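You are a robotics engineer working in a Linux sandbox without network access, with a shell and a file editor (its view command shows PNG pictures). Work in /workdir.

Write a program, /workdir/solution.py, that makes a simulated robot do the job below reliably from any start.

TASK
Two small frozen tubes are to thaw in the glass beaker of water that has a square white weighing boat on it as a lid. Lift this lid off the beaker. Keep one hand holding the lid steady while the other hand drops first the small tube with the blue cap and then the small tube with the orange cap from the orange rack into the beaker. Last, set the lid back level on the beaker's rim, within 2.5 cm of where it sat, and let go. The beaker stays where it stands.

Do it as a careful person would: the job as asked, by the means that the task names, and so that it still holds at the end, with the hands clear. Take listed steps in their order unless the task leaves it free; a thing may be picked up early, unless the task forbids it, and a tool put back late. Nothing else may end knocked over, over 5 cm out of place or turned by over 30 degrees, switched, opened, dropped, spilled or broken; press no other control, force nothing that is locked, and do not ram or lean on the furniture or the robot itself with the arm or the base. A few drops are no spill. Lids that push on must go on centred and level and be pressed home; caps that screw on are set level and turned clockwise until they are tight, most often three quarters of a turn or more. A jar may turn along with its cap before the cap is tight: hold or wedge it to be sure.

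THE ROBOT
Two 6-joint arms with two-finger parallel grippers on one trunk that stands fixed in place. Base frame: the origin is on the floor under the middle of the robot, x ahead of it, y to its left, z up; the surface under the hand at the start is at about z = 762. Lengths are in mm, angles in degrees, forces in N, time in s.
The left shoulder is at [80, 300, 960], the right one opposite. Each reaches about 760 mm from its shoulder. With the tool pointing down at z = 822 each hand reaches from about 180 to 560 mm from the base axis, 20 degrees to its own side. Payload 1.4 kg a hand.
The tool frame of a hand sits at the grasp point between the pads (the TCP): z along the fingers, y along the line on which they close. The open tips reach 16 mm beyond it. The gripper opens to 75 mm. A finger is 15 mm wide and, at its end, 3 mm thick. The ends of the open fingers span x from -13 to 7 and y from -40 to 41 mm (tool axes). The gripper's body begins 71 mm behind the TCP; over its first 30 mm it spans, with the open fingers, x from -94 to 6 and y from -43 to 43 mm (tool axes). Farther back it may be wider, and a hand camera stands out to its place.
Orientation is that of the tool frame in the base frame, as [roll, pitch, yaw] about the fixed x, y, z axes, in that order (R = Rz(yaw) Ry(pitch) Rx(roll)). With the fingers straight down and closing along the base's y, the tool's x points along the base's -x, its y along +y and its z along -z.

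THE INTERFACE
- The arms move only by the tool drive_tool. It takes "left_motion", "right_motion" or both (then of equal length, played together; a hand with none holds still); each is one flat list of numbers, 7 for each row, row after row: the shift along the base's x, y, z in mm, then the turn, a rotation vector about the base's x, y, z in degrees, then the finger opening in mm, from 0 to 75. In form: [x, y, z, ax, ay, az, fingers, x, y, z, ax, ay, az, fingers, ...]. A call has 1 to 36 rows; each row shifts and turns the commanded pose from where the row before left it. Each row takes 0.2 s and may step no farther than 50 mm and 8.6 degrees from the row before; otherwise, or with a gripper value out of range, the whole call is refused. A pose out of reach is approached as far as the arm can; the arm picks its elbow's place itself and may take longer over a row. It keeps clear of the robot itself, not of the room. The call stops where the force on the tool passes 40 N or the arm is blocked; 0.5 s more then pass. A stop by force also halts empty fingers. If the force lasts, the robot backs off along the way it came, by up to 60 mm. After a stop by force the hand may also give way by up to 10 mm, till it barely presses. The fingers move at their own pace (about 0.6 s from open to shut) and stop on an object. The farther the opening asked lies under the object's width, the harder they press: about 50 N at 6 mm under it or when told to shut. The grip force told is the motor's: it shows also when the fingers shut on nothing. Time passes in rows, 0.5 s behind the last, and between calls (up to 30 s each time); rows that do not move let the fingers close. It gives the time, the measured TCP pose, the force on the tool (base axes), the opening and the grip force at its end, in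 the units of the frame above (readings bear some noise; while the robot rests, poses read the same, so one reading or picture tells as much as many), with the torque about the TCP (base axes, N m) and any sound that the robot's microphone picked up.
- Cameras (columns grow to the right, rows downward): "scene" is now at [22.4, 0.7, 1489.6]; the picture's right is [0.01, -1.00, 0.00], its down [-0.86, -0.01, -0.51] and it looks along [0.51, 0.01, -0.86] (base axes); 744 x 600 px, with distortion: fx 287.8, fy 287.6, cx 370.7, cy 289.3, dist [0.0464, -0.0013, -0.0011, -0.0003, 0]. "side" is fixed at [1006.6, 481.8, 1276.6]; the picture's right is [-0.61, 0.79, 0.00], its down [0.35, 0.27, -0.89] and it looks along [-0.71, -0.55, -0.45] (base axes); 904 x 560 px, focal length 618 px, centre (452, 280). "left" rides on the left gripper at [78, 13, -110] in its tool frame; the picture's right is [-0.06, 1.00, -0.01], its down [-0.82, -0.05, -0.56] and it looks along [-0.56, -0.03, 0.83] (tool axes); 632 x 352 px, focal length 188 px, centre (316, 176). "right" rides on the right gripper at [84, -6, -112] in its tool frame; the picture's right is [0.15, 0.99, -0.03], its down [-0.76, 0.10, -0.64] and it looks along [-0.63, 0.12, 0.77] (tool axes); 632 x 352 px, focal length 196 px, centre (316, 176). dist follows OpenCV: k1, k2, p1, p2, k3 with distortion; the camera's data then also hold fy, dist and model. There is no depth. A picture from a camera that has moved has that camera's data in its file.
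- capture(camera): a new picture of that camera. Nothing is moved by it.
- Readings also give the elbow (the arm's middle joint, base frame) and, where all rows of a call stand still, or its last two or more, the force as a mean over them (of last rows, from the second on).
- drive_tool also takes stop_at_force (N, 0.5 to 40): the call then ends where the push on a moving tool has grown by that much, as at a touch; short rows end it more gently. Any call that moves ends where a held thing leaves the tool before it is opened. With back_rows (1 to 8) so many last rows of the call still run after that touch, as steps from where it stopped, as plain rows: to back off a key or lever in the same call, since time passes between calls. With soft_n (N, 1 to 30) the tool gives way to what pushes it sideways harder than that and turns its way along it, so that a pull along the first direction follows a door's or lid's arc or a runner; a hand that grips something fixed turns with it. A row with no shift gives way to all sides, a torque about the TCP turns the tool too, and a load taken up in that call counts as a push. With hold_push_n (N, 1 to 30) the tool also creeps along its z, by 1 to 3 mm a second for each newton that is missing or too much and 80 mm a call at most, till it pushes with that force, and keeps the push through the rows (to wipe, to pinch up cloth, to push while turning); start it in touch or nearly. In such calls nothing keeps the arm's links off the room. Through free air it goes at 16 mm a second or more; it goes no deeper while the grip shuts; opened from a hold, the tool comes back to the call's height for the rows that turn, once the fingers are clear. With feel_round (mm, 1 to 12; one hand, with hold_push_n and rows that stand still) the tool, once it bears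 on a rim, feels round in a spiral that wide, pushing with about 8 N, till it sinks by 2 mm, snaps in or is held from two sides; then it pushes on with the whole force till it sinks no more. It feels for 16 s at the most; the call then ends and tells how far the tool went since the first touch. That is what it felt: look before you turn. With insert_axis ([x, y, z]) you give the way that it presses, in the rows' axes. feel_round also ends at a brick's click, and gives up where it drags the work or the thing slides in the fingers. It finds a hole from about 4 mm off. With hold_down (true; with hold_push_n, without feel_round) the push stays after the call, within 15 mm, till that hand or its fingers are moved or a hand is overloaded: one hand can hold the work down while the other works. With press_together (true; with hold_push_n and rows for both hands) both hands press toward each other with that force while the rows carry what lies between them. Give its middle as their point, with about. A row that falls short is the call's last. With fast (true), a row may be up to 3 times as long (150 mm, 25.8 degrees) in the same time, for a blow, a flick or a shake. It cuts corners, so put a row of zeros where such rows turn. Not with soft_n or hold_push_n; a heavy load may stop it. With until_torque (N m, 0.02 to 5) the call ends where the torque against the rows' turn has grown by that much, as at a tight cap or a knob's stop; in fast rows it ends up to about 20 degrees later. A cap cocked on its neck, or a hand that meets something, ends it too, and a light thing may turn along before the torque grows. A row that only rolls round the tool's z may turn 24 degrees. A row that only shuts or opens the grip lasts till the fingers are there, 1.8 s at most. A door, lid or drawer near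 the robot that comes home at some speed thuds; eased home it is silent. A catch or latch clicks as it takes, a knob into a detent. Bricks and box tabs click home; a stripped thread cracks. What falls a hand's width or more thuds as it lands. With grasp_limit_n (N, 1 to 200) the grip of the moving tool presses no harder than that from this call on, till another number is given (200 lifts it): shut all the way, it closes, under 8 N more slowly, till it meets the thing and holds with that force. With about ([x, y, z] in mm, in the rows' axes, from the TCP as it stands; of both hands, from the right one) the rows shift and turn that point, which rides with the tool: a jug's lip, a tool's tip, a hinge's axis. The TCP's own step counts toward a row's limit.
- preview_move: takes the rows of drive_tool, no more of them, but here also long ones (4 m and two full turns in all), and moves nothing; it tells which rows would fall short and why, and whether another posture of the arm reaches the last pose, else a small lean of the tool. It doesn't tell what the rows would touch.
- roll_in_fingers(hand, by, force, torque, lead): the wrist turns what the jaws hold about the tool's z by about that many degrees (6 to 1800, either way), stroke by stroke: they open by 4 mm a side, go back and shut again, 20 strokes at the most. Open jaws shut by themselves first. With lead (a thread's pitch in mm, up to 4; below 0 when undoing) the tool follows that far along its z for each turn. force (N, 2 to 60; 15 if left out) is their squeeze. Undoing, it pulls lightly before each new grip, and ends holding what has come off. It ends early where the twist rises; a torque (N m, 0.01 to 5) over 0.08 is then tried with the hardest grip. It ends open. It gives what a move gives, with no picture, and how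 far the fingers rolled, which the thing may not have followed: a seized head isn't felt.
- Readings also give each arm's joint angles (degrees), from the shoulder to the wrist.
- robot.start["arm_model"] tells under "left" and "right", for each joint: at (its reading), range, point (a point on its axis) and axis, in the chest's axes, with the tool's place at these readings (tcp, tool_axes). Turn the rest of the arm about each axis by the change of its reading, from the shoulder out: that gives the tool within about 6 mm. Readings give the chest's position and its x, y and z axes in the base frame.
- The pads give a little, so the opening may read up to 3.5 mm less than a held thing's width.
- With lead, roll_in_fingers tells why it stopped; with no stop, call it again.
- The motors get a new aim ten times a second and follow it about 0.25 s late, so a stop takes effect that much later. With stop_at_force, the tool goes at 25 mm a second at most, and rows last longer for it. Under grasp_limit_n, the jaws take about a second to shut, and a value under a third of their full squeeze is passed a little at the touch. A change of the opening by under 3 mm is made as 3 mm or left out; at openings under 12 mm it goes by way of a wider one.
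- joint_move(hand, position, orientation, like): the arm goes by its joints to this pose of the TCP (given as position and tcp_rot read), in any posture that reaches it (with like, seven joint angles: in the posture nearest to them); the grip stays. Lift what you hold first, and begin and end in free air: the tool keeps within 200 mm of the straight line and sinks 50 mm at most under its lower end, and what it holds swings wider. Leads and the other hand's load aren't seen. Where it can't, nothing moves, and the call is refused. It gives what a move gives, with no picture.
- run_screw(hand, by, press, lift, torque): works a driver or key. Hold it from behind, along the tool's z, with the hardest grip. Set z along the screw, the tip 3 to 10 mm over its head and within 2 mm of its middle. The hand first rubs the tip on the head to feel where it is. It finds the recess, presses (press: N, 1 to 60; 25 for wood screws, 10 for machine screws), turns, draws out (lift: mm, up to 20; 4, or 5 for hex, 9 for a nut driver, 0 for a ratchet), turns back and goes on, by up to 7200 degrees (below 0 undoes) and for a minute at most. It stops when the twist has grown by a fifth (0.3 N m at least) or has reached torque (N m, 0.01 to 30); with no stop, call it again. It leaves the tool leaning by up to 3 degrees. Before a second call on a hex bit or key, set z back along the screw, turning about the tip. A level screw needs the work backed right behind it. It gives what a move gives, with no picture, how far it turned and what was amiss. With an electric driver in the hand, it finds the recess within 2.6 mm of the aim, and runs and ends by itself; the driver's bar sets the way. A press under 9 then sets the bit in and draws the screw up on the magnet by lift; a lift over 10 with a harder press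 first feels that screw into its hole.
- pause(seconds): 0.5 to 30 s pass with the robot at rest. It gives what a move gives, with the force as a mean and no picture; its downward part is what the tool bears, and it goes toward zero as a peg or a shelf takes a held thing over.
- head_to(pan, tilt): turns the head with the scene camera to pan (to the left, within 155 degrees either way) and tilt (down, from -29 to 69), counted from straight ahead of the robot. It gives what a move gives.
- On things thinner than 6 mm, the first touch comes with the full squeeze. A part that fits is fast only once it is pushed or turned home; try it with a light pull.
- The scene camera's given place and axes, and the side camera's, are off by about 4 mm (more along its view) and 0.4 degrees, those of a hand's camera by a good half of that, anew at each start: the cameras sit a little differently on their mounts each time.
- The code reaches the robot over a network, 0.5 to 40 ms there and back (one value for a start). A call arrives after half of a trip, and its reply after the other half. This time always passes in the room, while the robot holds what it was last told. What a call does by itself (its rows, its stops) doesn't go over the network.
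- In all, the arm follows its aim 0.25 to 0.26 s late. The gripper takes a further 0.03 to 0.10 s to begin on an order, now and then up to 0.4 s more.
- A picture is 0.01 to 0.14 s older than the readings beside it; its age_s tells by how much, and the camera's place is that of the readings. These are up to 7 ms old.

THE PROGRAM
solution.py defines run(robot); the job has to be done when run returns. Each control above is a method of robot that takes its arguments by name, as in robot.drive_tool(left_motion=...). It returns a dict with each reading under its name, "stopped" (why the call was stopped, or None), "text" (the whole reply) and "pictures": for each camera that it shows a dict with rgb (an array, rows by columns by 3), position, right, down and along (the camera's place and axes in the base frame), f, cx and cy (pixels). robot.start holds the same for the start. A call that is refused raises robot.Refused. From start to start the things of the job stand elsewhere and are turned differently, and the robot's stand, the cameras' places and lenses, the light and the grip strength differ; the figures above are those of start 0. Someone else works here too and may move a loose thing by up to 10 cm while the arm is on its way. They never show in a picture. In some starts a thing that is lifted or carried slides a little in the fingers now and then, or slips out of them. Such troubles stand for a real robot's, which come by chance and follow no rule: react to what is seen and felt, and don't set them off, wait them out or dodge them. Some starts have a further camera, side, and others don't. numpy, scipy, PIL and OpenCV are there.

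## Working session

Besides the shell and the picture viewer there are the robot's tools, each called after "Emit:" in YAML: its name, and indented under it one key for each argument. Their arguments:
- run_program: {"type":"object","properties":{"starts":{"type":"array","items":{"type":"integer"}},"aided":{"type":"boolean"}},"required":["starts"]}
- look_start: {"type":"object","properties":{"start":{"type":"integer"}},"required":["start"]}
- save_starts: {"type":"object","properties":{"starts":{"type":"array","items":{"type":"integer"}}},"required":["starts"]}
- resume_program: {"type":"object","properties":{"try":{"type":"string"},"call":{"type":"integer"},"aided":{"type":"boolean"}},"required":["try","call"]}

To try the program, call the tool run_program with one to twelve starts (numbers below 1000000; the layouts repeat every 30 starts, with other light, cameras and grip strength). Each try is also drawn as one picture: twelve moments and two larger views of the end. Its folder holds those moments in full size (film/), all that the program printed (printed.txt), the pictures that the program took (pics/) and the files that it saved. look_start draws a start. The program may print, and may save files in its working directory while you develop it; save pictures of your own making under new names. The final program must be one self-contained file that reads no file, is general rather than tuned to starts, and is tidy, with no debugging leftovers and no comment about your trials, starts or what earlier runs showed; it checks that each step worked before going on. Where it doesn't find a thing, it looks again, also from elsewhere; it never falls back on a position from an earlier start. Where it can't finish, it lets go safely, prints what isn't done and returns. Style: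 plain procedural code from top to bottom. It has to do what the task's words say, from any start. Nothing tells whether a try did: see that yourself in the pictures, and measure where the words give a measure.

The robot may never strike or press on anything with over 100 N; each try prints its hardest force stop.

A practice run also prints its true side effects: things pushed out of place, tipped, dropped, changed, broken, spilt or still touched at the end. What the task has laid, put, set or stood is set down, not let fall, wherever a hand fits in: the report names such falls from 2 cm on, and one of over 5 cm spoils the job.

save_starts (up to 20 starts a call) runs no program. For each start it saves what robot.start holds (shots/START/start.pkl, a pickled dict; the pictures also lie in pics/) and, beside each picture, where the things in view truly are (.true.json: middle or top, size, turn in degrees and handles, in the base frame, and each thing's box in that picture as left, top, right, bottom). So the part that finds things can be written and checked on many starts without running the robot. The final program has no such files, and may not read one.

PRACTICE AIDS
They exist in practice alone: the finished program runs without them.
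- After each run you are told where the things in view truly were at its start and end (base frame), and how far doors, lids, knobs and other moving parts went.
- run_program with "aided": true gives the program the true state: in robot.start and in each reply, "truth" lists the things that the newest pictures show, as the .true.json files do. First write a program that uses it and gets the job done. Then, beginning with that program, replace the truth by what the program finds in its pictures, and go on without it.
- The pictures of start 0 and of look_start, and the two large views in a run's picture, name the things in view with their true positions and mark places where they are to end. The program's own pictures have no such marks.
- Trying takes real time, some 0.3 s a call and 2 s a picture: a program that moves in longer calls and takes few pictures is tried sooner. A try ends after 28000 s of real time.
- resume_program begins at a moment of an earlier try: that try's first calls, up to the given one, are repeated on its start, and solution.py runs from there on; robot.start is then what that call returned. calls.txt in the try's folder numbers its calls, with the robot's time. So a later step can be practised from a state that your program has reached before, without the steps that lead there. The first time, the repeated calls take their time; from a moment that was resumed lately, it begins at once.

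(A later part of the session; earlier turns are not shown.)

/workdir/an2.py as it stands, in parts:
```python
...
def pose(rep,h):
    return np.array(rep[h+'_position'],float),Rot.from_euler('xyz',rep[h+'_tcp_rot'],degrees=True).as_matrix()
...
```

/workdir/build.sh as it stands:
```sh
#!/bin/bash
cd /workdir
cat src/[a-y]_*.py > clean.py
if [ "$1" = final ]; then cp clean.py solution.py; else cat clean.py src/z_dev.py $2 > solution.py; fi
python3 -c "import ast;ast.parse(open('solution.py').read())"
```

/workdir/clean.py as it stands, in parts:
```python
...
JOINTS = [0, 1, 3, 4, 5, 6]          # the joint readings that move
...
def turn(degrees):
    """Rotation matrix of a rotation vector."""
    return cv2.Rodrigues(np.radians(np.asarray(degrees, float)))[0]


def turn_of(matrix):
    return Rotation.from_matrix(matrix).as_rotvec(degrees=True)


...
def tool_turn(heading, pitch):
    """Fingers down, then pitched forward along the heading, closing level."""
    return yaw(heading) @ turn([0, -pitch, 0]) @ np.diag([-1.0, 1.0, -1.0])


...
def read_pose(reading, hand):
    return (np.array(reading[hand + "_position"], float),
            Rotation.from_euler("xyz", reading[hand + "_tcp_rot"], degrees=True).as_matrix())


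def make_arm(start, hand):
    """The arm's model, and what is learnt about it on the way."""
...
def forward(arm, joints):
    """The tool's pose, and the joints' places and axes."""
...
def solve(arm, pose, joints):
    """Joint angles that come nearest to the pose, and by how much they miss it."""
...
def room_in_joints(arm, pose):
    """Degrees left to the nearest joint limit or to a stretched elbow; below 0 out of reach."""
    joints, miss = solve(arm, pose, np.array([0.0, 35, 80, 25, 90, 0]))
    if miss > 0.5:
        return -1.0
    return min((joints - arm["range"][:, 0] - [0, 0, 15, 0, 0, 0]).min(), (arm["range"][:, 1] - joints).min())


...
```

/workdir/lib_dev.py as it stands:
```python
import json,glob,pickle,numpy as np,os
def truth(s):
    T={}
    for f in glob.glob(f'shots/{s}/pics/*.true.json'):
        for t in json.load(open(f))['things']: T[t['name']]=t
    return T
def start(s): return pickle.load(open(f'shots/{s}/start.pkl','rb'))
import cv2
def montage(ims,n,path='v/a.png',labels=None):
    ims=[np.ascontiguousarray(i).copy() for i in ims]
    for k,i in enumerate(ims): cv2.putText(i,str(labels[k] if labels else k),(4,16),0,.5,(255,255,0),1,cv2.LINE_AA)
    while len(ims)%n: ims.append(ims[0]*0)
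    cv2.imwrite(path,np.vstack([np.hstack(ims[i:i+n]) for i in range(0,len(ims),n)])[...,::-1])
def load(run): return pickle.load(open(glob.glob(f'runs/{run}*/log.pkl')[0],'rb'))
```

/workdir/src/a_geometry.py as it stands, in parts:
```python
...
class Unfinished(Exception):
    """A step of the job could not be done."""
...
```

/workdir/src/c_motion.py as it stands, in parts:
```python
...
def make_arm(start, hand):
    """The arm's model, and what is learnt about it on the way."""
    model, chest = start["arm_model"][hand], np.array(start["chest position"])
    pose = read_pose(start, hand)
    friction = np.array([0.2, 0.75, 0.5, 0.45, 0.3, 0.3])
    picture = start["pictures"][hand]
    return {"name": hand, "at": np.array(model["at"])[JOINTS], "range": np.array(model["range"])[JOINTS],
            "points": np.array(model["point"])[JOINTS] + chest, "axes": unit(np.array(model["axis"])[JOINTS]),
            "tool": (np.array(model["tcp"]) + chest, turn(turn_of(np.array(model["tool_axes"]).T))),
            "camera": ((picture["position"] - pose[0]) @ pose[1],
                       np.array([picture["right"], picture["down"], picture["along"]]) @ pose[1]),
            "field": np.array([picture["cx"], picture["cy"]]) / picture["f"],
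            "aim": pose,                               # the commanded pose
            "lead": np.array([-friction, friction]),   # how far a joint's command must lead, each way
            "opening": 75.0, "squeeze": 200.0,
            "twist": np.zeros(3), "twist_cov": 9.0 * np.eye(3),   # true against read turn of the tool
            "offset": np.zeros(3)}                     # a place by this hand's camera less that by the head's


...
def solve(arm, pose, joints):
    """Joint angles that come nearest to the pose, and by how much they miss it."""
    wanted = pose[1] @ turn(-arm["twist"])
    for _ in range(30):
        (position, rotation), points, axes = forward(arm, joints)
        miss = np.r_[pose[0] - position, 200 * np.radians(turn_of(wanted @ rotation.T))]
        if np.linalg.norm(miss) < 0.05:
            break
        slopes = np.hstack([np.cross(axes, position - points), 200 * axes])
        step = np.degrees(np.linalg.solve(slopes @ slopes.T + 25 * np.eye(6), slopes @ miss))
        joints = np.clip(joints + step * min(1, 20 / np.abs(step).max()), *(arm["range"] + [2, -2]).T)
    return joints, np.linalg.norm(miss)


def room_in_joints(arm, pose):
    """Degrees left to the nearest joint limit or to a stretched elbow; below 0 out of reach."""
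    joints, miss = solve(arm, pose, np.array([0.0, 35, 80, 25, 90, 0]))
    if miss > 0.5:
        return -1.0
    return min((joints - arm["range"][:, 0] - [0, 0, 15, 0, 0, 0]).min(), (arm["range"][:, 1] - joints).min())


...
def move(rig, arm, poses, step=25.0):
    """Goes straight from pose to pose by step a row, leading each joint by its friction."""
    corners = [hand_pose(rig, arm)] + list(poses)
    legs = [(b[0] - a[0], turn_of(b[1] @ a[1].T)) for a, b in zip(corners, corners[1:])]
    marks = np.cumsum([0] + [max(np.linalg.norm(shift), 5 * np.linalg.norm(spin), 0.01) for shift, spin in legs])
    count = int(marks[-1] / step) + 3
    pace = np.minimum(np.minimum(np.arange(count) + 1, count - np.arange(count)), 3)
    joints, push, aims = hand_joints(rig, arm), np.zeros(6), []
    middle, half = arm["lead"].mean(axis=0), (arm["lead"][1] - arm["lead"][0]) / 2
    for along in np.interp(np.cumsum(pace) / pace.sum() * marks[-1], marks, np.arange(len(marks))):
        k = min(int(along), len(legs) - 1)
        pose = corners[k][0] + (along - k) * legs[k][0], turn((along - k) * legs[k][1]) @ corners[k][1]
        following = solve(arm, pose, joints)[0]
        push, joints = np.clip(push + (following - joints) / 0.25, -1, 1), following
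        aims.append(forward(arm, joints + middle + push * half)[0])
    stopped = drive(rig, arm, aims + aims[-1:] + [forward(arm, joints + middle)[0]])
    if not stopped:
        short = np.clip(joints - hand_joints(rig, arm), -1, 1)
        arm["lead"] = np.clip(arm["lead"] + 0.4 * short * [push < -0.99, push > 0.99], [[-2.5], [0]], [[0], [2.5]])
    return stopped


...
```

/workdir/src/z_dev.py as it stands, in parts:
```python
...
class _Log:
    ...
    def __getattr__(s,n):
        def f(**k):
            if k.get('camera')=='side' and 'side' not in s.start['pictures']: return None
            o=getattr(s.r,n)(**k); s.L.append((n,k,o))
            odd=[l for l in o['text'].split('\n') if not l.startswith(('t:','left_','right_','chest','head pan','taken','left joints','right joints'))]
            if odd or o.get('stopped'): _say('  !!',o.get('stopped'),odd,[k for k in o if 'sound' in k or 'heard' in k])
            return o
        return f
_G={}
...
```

```bash
cd /workdir && cat > an5.py <<'E'
from lib_dev import *
from clean import *
np.set_printoptions(precision=1,suppress=True,linewidth=220)
L=load('005_start3')
aim=read_pose(L[0][2],'left')
arm=make_arm(L[0][2],'left')
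print(arm['range'])
for i,(n,k,o) in enumerate(L[:45]):
    if n=='drive_tool' and 'left_motion' in k:
        rows=np.array(k['left_motion']).reshape(-1,7)
        for r in rows:
            aim=(aim[0]+r[:3],turn(r[3:6])@aim[1])
            if i==40: print('   ',aim[0],r, solve(arm,aim,np.array(L[39][2]['left_joint angles'])[JOINTS]))
        print(i,aim[0],o['left_position'],o['left_tcp_rot'],o['left_joint angles'])
        if i==40: print(o['text']); aim=read_pose(o,'left')
E
python3 an5.py
```

```text
[[-148.  173.]
 [ -88.  118.]
 [   2.  175.]
 [ -88.   88.]
 [   2.  178.]
 [-118.  118.]]
2 [ 294.8  349.9 1012. ] [293.1, 349.6, 1012.3] [179.9, 15.1, -168.1] [-12.0, -11.2, 0.0, 106.5, 69.6, 90.1, -0.1]
24 [642.8  48.9 887.4] [643.2, 49.6, 890.3] [-179.8, 42.7, 157.0] [23.2, 61.5, 0.0, 39.9, 35.9, 89.9, 0.2]
26 [640.7  32.6 865.9] [639.7, 32.8, 862.3] [-176.5, 46.2, 157.9] [24.1, 58.7, 0.0, 53.5, 21.5, 88.0, 1.4]
28 [647.   28.9 846. ] [648.1, 29.5, 847.2] [-176.6, 46.9, 157.7] [24.1, 62.0, 0.0, 51.0, 20.1, 87.9, 1.2]
30 [654.1  26.  825.4] [654.6, 26.1, 827.3] [-176.6, 46.9, 157.7] [24.1, 65.8, 0.0, 48.1, 19.0, 87.9, 1.2]
32 [654.1  26.  825.4] [654.1, 25.9, 827.1] [-176.6, 46.8, 157.7] [24.1, 65.8, 0.0, 48.1, 19.2, 87.9, 1.2]
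34 [640.3  32.  901.3] [639.4, 32.7, 896.2] [-176.6, 46.3, 157.6] [24.1, 57.4, 0.0, 48.3, 28.0, 87.9, 1.2]
36 [528.8 -82.4 939.6] [529.2, -81.6, 932.1] [-176.9, 38.6, 142.8] [38.4, 56.6, 0.0, 37.6, 47.1, 87.7, 1.0]
38 [ 589.1 -131.4  936.2] [588.5, -130.1, 924.1] [-176.4, 53.0, 143.4] [38.6, 74.0, 0.0, 13.5, 39.5, 88.0, 1.2]
39 [ 589.6 -131.8  938.8] [588.6, -131.8, 931.3] [-176.0, 53.8, 143.5] [38.6, 73.6, 0.0, 13.1, 39.4, 87.7, 1.2]
    [ 586.3 -130.7  923.6] [ -3.3   1.1 -15.2   1.2   1.6  -0.1   0. ] (array([38.7, 76.9,  7.4, 42.7, 87.7,  1.3]), np.float64(0.03053455410923339))
    [ 584.9 -129.3  910.7] [ -1.4   1.4 -12.9   0.7   0.9   0.    0. ] (array([38.6, 79.9,  4. , 44.7, 87.7,  1.3]), np.float64(3.007295661253766))
    [ 559.3 -108.9  877.4] [-25.6  20.5 -33.3   4.9   6.2  -0.    0. ] (array([ 38.6, 116. ,   4. ,  86. ,  87.7,   1.2]), np.float64(483.88082287114526))
    [533.7 -88.4 844.1] [-25.6  20.5 -33.3   4.9   6.2  -0.    0. ] (array([ 38.6, 116. ,   4. ,  86. ,  87.6,   1.1]), np.float64(429.6520776501522))
    [508.2 -67.9 810.8] [-25.6  20.5 -33.3   4.9   6.2  -0.    0. ] (array([ 38.6, 116. ,   4. ,  86. ,  87.6,   1.1]), np.float64(375.4249566933119))
    [482.6 -47.4 777.4] [-25.6  20.5 -33.3   4.9   6.2  -0.    0. ] (array([ 38.6, 116. ,   4. ,  86. ,  87.6,   1.1]), np.float64(321.19934475346196))
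    [457.  -26.9 744.1] [-25.6  20.5 -33.3   4.9   6.2  -0.    0. ] (array([ 38.6, 116. ,   4. ,  86. ,  87.6,   1.1]), np.float64(266.9754746027455))
    [431.4  -6.5 710.8] [-25.6  20.5 -33.3   4.9   6.2  -0.    0. ] (array([ 38.6, 116. ,   4. ,  86. ,  87.6,   1.1]), np.float64(212.75413135575565))
    [405.8  14.  677.5] [-25.6  20.5 -33.3   4.9   6.2  -0.    0. ] (array([ 38.6, 116. ,   4. ,  86. ,  87.6,   1.1]), np.float64(158.53737061566545))
    [380.2  34.5 644.1] [-25.6  20.5 -33.3   4.9   6.2  -0.    0. ] (array([ 38.6, 116. ,   4. ,  86. ,  87.6,   1.1]), np.float64(104.33170976640544))
    [354.7  55.  610.8] [-25.6  20.5 -33.3   4.9   6.2  -0.    0. ] (array([ 38.6, 116. ,   4. ,  86. ,  87.6,   1.1]), np.float64(50.172131810277065))
    [329.1  75.4 577.5] [-25.6  20.5 -33.3   4.9   6.2  -0.    0. ] (array([ 38.6, 116. ,   4. ,  86. ,  87.6,   1. ]), np.float64(5.516221224522233))
    [329.1  75.5 577.5] [ 0.   0.   0.  -0.1  0.   0.1  0. ] (array([ 38.6, 116. ,   4. ,  86. ,  87.6,   1. ]), np.float64(5.516109875347998))
    [329.2  75.6 577.5] [ 0.1  0.1 -0.   0.  -0.   0.   0. ] (array([ 38.6, 116. ,   4. ,  86. ,  87.6,   1.1]), np.float64(5.516129180886586))
    [329.3  75.7 577.5] [ 0.1  0.2 -0.   0.  -0.   0.   0. ] (array([ 38.5, 116. ,   4. ,  86. ,  87.6,   1.1]), np.float64(5.51618788349154))
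    [329.4  75.9 577.5] [ 0.1  0.2 -0.   0.  -0.   0.   0. ] (array([ 38.5, 116. ,   4. ,  86. ,  87.7,   1.1]), np.float64(5.516241927240848))
    [329.5  76.  577.5] [ 0.1  0.1 -0.   0.  -0.   0.   0. ] (array([ 38.5, 116. ,   4. ,  86. ,  87.7,   1.1]), np.float64(5.5162915890427895))
    [329.6  76.1 577.5] [ 0.1  0.1 -0.   0.  -0.   0.   0. ] (array([ 38.5, 116. ,   4. ,  86. ,  87.7,   1.1]), np.float64(5.516326058796349))
    [329.7  76.2 577.5] [ 0.   0.1 -0.   0.  -0.   0.   0. ] (array([ 38.5, 116. ,   4. ,  86. ,  87.7,   1.1]), np.float64(5.516343991890832))
    [329.7  76.2 577.5] [0. 0. 0. 0. 0. 0. 0.] (array([ 38.5, 116. ,   4. ,  86. ,  87.7,   1.1]), np.float64(5.516343991890832))
    [334.2  71.8 578.3] [ 4.6 -4.4  0.8 -0.8 -1.  -0.1  0. ] (array([ 38.6, 115.8,   4. ,  85.9,  87.7,   1.2]), np.float64(0.5405099295221774))
40 [334.2  71.8 578.3] [529.5, -85.6, 829.6] [-176.6, 32.9, 142.6] [38.6, 66.3, 0.0, 39.9, 40.8, 87.3, 1.0]
t: 58.4
left_position: [529.5, -85.6, 829.6]
left_tcp_rot: [-176.6, 32.9, 142.6]
left_wrist_force: [-15.4, 12.3, -1.1]
left_torque: [-0.04, -0.14, 0.09]
left_width: 11.5
left_gripper_force: 19.4
left_joint angles: [38.6, 66.3, 0.0, 39.9, 40.8, 87.3, 1.0]
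left_elbow: [264.9, 137.0, 1066.1]
right_position: [613.0, -334.9, 921.8]
right_tcp_rot: [153.4, 23.0, 149.9]
right_wrist_force: [-0.3, 0.7, -1.4]
right_torque: [0.04, -0.01, 0.01]
right_width: 2.2
right_gripper_force: 12.2
right_joint angles: [-10.2, 48.9, 0.0, 53.5, 47.3, 72.4, 19.1]
right_elbow: [275.1, -339.2, 1134.0]
left joints allow a turn about the tool's z of: [120.0, -120.0]
chest position: [0.1, -0.1, 960.0]
chest axes: [[1.0, -0.0001, 0.0], [0.0001, 1.0, 0.0], [0.0, 0.0, 1.0]]
head pan, tilt: [0.0, 54.0]
stops so far: 1, the hardest at 49 N
stopped in row 12 (left hand): the force on the tool passed its limit at 49 N (the readings are from after the stop); the commanded pose is now the measured one
43 [529.5 -85.6 829.6] [532.3, -88.7, 837.2] [-176.6, 33.6, 142.6] [38.6, 66.9, 0.0, 37.4, 42.0, 87.3, 1.0]
44 [529.  -82.8 941.9] [515.4, -72.3, 906.1] [-177.0, 33.2, 143.0] [38.6, 57.4, 0.0, 39.9, 49.4, 87.8, 1.3]
```

```bash
cd /workdir && cat > an5.py <<'E'
from lib_dev import *
from clean import *
np.set_printoptions(precision=1,suppress=True,linewidth=220)
L=load('005_start3')
aim=read_pose(L[0][2],'left')
arm=make_arm(L[0][2],'left')
print(L[0][2]['arm_model']['left'])
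for i,(n,k,o) in enumerate(L[:40]):
    if n=='drive_tool' and 'left_motion' in k:
        rows=np.array(k['left_motion']).reshape(-1,7)
        q=np.array(o['left_joint angles'])[JOINTS]
        for r in rows:
            aim=(aim[0]+r[:3],turn(r[3:6])@aim[1])
            if i>=38: print('     ',aim[0],Rotation.from_matrix(aim[1]).as_euler('xyz',degrees=True),solve(arm,aim,q))
        f=forward(arm,q)[0]; p=read_pose(o,'left')
        print(i,q,'fk-read',f[0]-p[0],turn_of(f[1]@p[1].T),'aim q',solve(arm,aim,q)[0]-q)
E
python3 an5.py
```

```text
{'at': [-0.26, 26.68, 0.0, 93.14, 60.0, 90.38, -0.17], 'range': [[-148.0, 173.0], [-88.0, 118.0], [0.0, 0.0], [2.0, 175.0], [-88.0, 88.0], [2.0, 178.0], [-118.0, 118.0]], 'point': [[60.0, 300.0, -40.9], [80.0, 300.1, 0.0], [80.0, 300.1, 0.0], [198.5, 300.6, 235.9], [440.9, 301.7, 166.1], [480.6, 301.9, 92.2], [441.3, 302.0, 56.8]], 'axis': [[0.0, 0.0, -1.0], [-0.0046, 1.0, 0.0], [0.0, 0.0, 0.0], [-0.0046, 1.0, 0.0], [-0.0046, 1.0, 0.0], [1.0, 0.0046, 0.0031], [-0.0031, -0.0066, 1.0]], 'slides': [False, False, False, False, False, False, False], 'tcp': [397.7, 302.8, -74.3], 'tool_axes': [[-1.0, -0.0016, -0.0031], [-0.0016, 1.0, 0.0066], [0.0031, 0.0066, -1.0]]}
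2 [-12.  -11.2 106.5  69.6  90.1  -0.1] fk-read [-0.   0.3  0.3] [0. 0. 0.] aim q [ 0.   0.4 -0.2 -0.1 -0.1  0.1]
24 [23.2 61.5 39.9 35.9 89.9  0.2] fk-read [-0.   0.  -0.3] [-0.1  0.   0. ] aim q [ 0.1  0.3 -0.1  0.   0.1 -0.2]
26 [24.1 58.7 53.5 21.5 88.   1.4] fk-read [0.2 0.3 0.2] [ 0.  -0.   0.1] aim q [ 0.  -0.3  0.1 -0.2 -0.  -0.2]
28 [24.1 62.  51.  20.1 87.9  1.2] fk-read [-0.  -0.2  0.1] [ 0.  0. -0.] aim q [ 0.1 -0.2  0.6 -0.4  0.   0. ]
30 [24.1 65.8 48.1 19.  87.9  1.2] fk-read [0.5 0.1 0.9] [-0.  -0.1 -0. ] aim q [ 0.1  0.1  0.2 -0.1  0.   0.1]
32 [24.1 65.8 48.1 19.2 87.9  1.2] fk-read [0.4 0.5 0.6] [-0. -0. -0.] aim q [ 0.1  0.1  0.2 -0.3  0.   0.1]
34 [24.1 57.4 48.3 28.  87.9  1.2] fk-read [-0.1  0.5 -0.2] [0.1 0.  0.1] aim q [ 0.1 -0.2 -0.5  0.2  0.   0. ]
36 [38.4 56.6 37.6 47.1 87.7  1. ] fk-read [0.3 0.  0.3] [-0.  -0.   0.1] aim q [ 0.1 -0.9  0.4 -0.2  0.2  0.1]
      [535.6 -87.9 929.4] [-176.9   40.2  142.7] (array([ 38.5, 116. ,   4. ,  86. ,  87.6,   0.8]), np.float64(494.5259627324842))
      [545.4 -96.2 929.8] [-176.7   42.8  142.9] (array([ 38.5, 116. ,   4. ,  86. ,  87.6,   0.9]), np.float64(505.94312842830516))
      [ 560.1 -108.7  930.4] [-176.5   46.7  143.2] (array([ 38.6, 116. ,   4. ,  86. ,  87.7,   1.1]), np.float64(523.4855756535478))
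      [ 574.8 -121.2  930.9] [-176.1   50.7  143.5] (array([ 38.6, 116. ,   4. ,  86. ,  87.8,   1.3]), np.float64(541.4807189213118))
      [ 584.6 -129.5  931.2] [-175.9   53.3  143.8] (array([38.7, 78.6,  4. , 45.6, 87.9,  1.5]), np.float64(12.291406930241275))
      [ 589.6 -133.6  931.4] [-175.8   54.6  143.9] (array([38.7, 77.4,  5.9, 42.1, 87.9,  1.5]), np.float64(0.010353089204349086))
      [ 589.6 -133.6  931.4] [-175.8   54.6  143.9] (array([38.7, 77.4,  5.9, 42.1, 87.9,  1.5]), np.float64(0.010353089204349086))
      [ 589.1 -131.4  936.2] [-176.1   54.5  143.5] (array([38.6, 76.9,  5.7, 42.8, 87.8,  1.2]), np.float64(0.009582095056343352))
38 [38.6 74.  13.5 39.5 88.   1.2] fk-read [-0.2 -0.1 -0.3] [ 0.  0. -0.] aim q [-0.   2.9 -7.8  3.3 -0.2  0. ]
      [ 587.2 -129.6  924.4] [-176.3   52.8  143.4] (array([38.6, 75.4, 10.3, 41.5, 87.8,  1.2]), np.float64(0.03840506330671375))
      [ 587.5 -130.1  929.5] [-175.9   53.4  143.6] (array([38.5, 76.5,  7.2, 42.8, 87.7,  1.3]), np.float64(0.021762692434950447))
      [ 587.7 -130.3  932. ] [-175.8   53.7  143.7] (array([38.5, 76.8,  6.3, 43.1, 87.6,  1.3]), np.float64(0.038743595470398455))
      [ 587.7 -130.3  932. ] [-175.8   53.7  143.7] (array([38.5, 76.8,  6.3, 43.1, 87.6,  1.3]), np.float64(0.038743595470398455))
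      [ 589.6 -131.8  938.8] [-176.    54.9  143.6] (array([38.6, 76.4,  6.4, 42.3, 87.8,  1.2]), np.float64(0.028503377284847448))
39 [38.6 73.6 13.1 39.4 87.7  1.2] fk-read [0.1 0.1 0.3] [ 0. -0. -0.] aim q [-0.   2.8 -6.7  2.9  0.1  0. ]
```

```bash
cd /workdir && cat > an5.py <<'E'
from lib_dev import *
from clean import *
np.set_printoptions(precision=1,suppress=True,linewidth=220)
L=load('005_start3')
arm=make_arm(L[0][2],'left'); arm['twist']=np.array([-1.7,1.9,1.6])
for pitch in range(40,92,5):
    R=tool_turn(-39.7,pitch)
    print(pitch,[(solve(arm,(np.array([589.3,-130.9,z]),R),np.array([0.0, 35, 80, 25, 90, 0])),room_in_joints(arm,(np.array([589.3,-130.9,z]),R))) for z in (934,872)])
E
python3 an5.py | sed 's/np.float64//g; s/array//g'; diff runs/005_start3/solution.py solution.py && echo same
```

```text
40 [((([38.5, 66.3, 24. , 46.7, 87.6,  0.8]), (46.40120197387626)), -1.0), ((([38.5, 71.8, 25.4, 40.2, 87.5,  0.8]), (30.61119004703838)), -1.0)]
45 [((([38.5, 66.5, 24.8, 41.2, 87.4,  0.8]), (27.39970855370983)), -1.0), ((([38.5, 70.8, 29.1, 32.7, 87.4,  0.8]), (11.679206538909574)), -1.0)]
50 [((([38.5, 65.5, 28.5, 33.7, 87.4,  0.9]), (8.410529759542634)), -1.0), ((([38.5, 70.3, 32.3, 25.6, 87.3,  0.9]), (0.02437317366521438)), (15.25032224183471))]
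55 [((([38.4, 62.4, 37. , 23.8, 87.3,  0.9]), (0.0056753954473624845)), (19.965814965201417)), ((([38.4, 63.4, 49.1, 10.6, 87.3,  0.9]), (0.03892277479361352)), (32.11517653867052))]
60 [((([38.4, 56.4, 51.9,  9.8, 87.2,  1. ]), (0.014369165431736169)), (34.9058414321609)), ((([38.4, 60. , 59.5, -1.4, 87.2,  1. ]), (0.01919858506348787)), (42.48098821217257))]
65 [((([38.4, 53.3, 61.8, -1.9, 87.1,  1.1]), (0.005249497158966462)), (44.78051667738023)), ((([ 38.4,  58.2,  67.1, -12.2,  87.1,   1.1]), (0.016347200228079665)), (50.1352884355304))]
70 [((([ 38.4,  51.6,  69.2, -12.7,  87. ,   1.2]), (0.00627808936982679)), (52.21767313619105)), ((([ 38.4,  57.5,  73. , -22.4,  87.1,   1.2]), (0.029465680219068754)), (55.98600583335384))]
75 [((([ 38.3,  51. ,  75. , -22.8,  87. ,   1.3]), (0.0166806826530787)), (57.96333310440585)), ((([ 38.3,  57.8,  77.4, -32.1,  87. ,   1.3]), (0.0003981313372810273)), (55.90522977886231))]
80 [((([ 38.3,  51.3,  79.3, -32.5,  87. ,   1.4]), (0.00022267053848873793)), (55.4844479829393)), ((([ 38.3,  58.9,  80.5, -41.3,  87. ,   1.4]), (0.004582132949673288)), (46.664317299004054))]
85 [((([ 38.3,  52.4,  82.4, -41.8,  86.9,   1.6]), (0.0027047232830107078)), (46.22366692099243)), ((([ 38.3,  60.8,  82.4, -50.1,  86.9,   1.6]), (0.02821772955090495)), (37.88511483823891))]
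90 [((([ 38.3,  54.3,  84.4, -50.6,  86.9,   1.7]), (0.018266458115251436)), (37.4034127281023)), ((([ 38.3,  63.2,  83.2, -58.4,  86.9,   1.7]), (0.0014735449822798202)), (29.629422847425317))]
same
```

```bash
cd /workdir && python3 - <<'E'
import re
p='src/c_motion.py'; s=open(p).read()
s=s.replace('''    picture = start["pictures"][hand]
    return {"name": hand, "at": np.array(model["at"])[JOINTS], "range": np.array(model["range"])[JOINTS],''','''    picture = start["pictures"][hand]
    low, high = np.array(model["range"])[JOINTS].T
    return {"name": hand, "at": np.array(model["at"])[JOINTS],
            "low": low + [2, 2, 22, 2, 2, 2], "high": high - 2,   # the elbow keeps short of being stretched''')
s=s.replace('''    wanted = pose[1] @ turn(-arm["twist"])
''','''    wanted, joints = pose[1] @ turn(-arm["twist"]), np.clip(joints, arm["low"], arm["high"])
''')
s=s.replace('''        step = np.degrees(np.linalg.solve(slopes @ slopes.T + 25 * np.eye(6), slopes @ miss))
        joints = np.clip(joints + step * min(1, 20 / np.abs(step).max()), *(arm["range"] + [2, -2]).T)
''','''        for _ in range(3):
            step = np.degrees(np.linalg.solve(slopes @ slopes.T + 25 * np.eye(6), slopes @ miss))
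            slopes[np.where(step < 0, joints <= arm["low"], joints >= arm["high"])] = 0
        if np.abs(step).max() < 0.005:
            break
        joints = np.clip(joints + step * min(1, 20 / np.abs(step).max()), arm["low"], arm["high"])
''')
s=s.replace('''    return min((joints - arm["range"][:, 0] - [0, 0, 15, 0, 0, 0]).min(), (arm["range"][:, 1] - joints).min())''','''    return min((joints - arm["low"] - [0, 0, 8, 0, 0, 0]).min(), (arm["high"] - joints).min())''')
s=s.replace('''        following = solve(arm, pose, joints)[0]
''','''        following, miss = solve(arm, pose, joints)
        if miss > 25:
            raise Unfinished(f"the way of the {arm['name']} hand leads out of its reach")
''')
open(p,'w').write(s)
p='src/z_dev.py'; s=open(p).read()
s=s.replace("'left joints','right joints'))]","'left joints','right joints','stops so far','stopped in'))]")
s=s.replace("            return o\n        return f","            if o.get('stopped') and ABORT:\n                for c in ('left','right','scene'): s.L.append(('capture',{'camera':c},s.r.capture(camera=c)))\n                raise Exception('stopped')\n            return o\n        return f")
s=s.replace("_G={}","_G={}\nABORT=True")
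open(p,'w').write(s)
E
./build.sh; python3 an5.py | sed 's/np.float64//g; s/array//g' | head -5
```

```text
40 [((([38.5, 67.1, 24. , 39.9, 87.7,  1. ]), (33.04235564956031)), -1.0), ((([38.5, 73.1, 24. , 36.2, 87.6,  0.9]), (22.479255120405455)), -1.0)]
45 [((([38.5, 67.5, 24. , 37.4, 87.5,  1. ]), (19.970790422089653)), -1.0), ((([38.5, 73.6, 24. , 33.5, 87.5,  0.9]), (9.578321657543674)), -1.0)]
50 [((([38.5, 67.9, 24. , 34.7, 87.4,  0.9]), (7.012453181461128)), -1.0), ((([38.5, 70.3, 32.3, 25.6, 87.3,  0.9]), (0.02437317366521438)), (0.2503222418347093))]
55 [((([38.4, 62.4, 37. , 23.8, 87.3,  0.9]), (0.0056753954473624845)), (4.965814965201417)), ((([38.4, 63.4, 49.1, 10.6, 87.3,  0.9]), (0.03892277479361352)), (17.115176538670518))]
60 [((([38.4, 56.4, 51.9,  9.8, 87.2,  1. ]), (0.014369165431736169)), (19.905841432160898)), ((([38.4, 60. , 59.5, -1.4, 87.2,  1. ]), (0.01919858506348787)), (27.48098821217257))]
```

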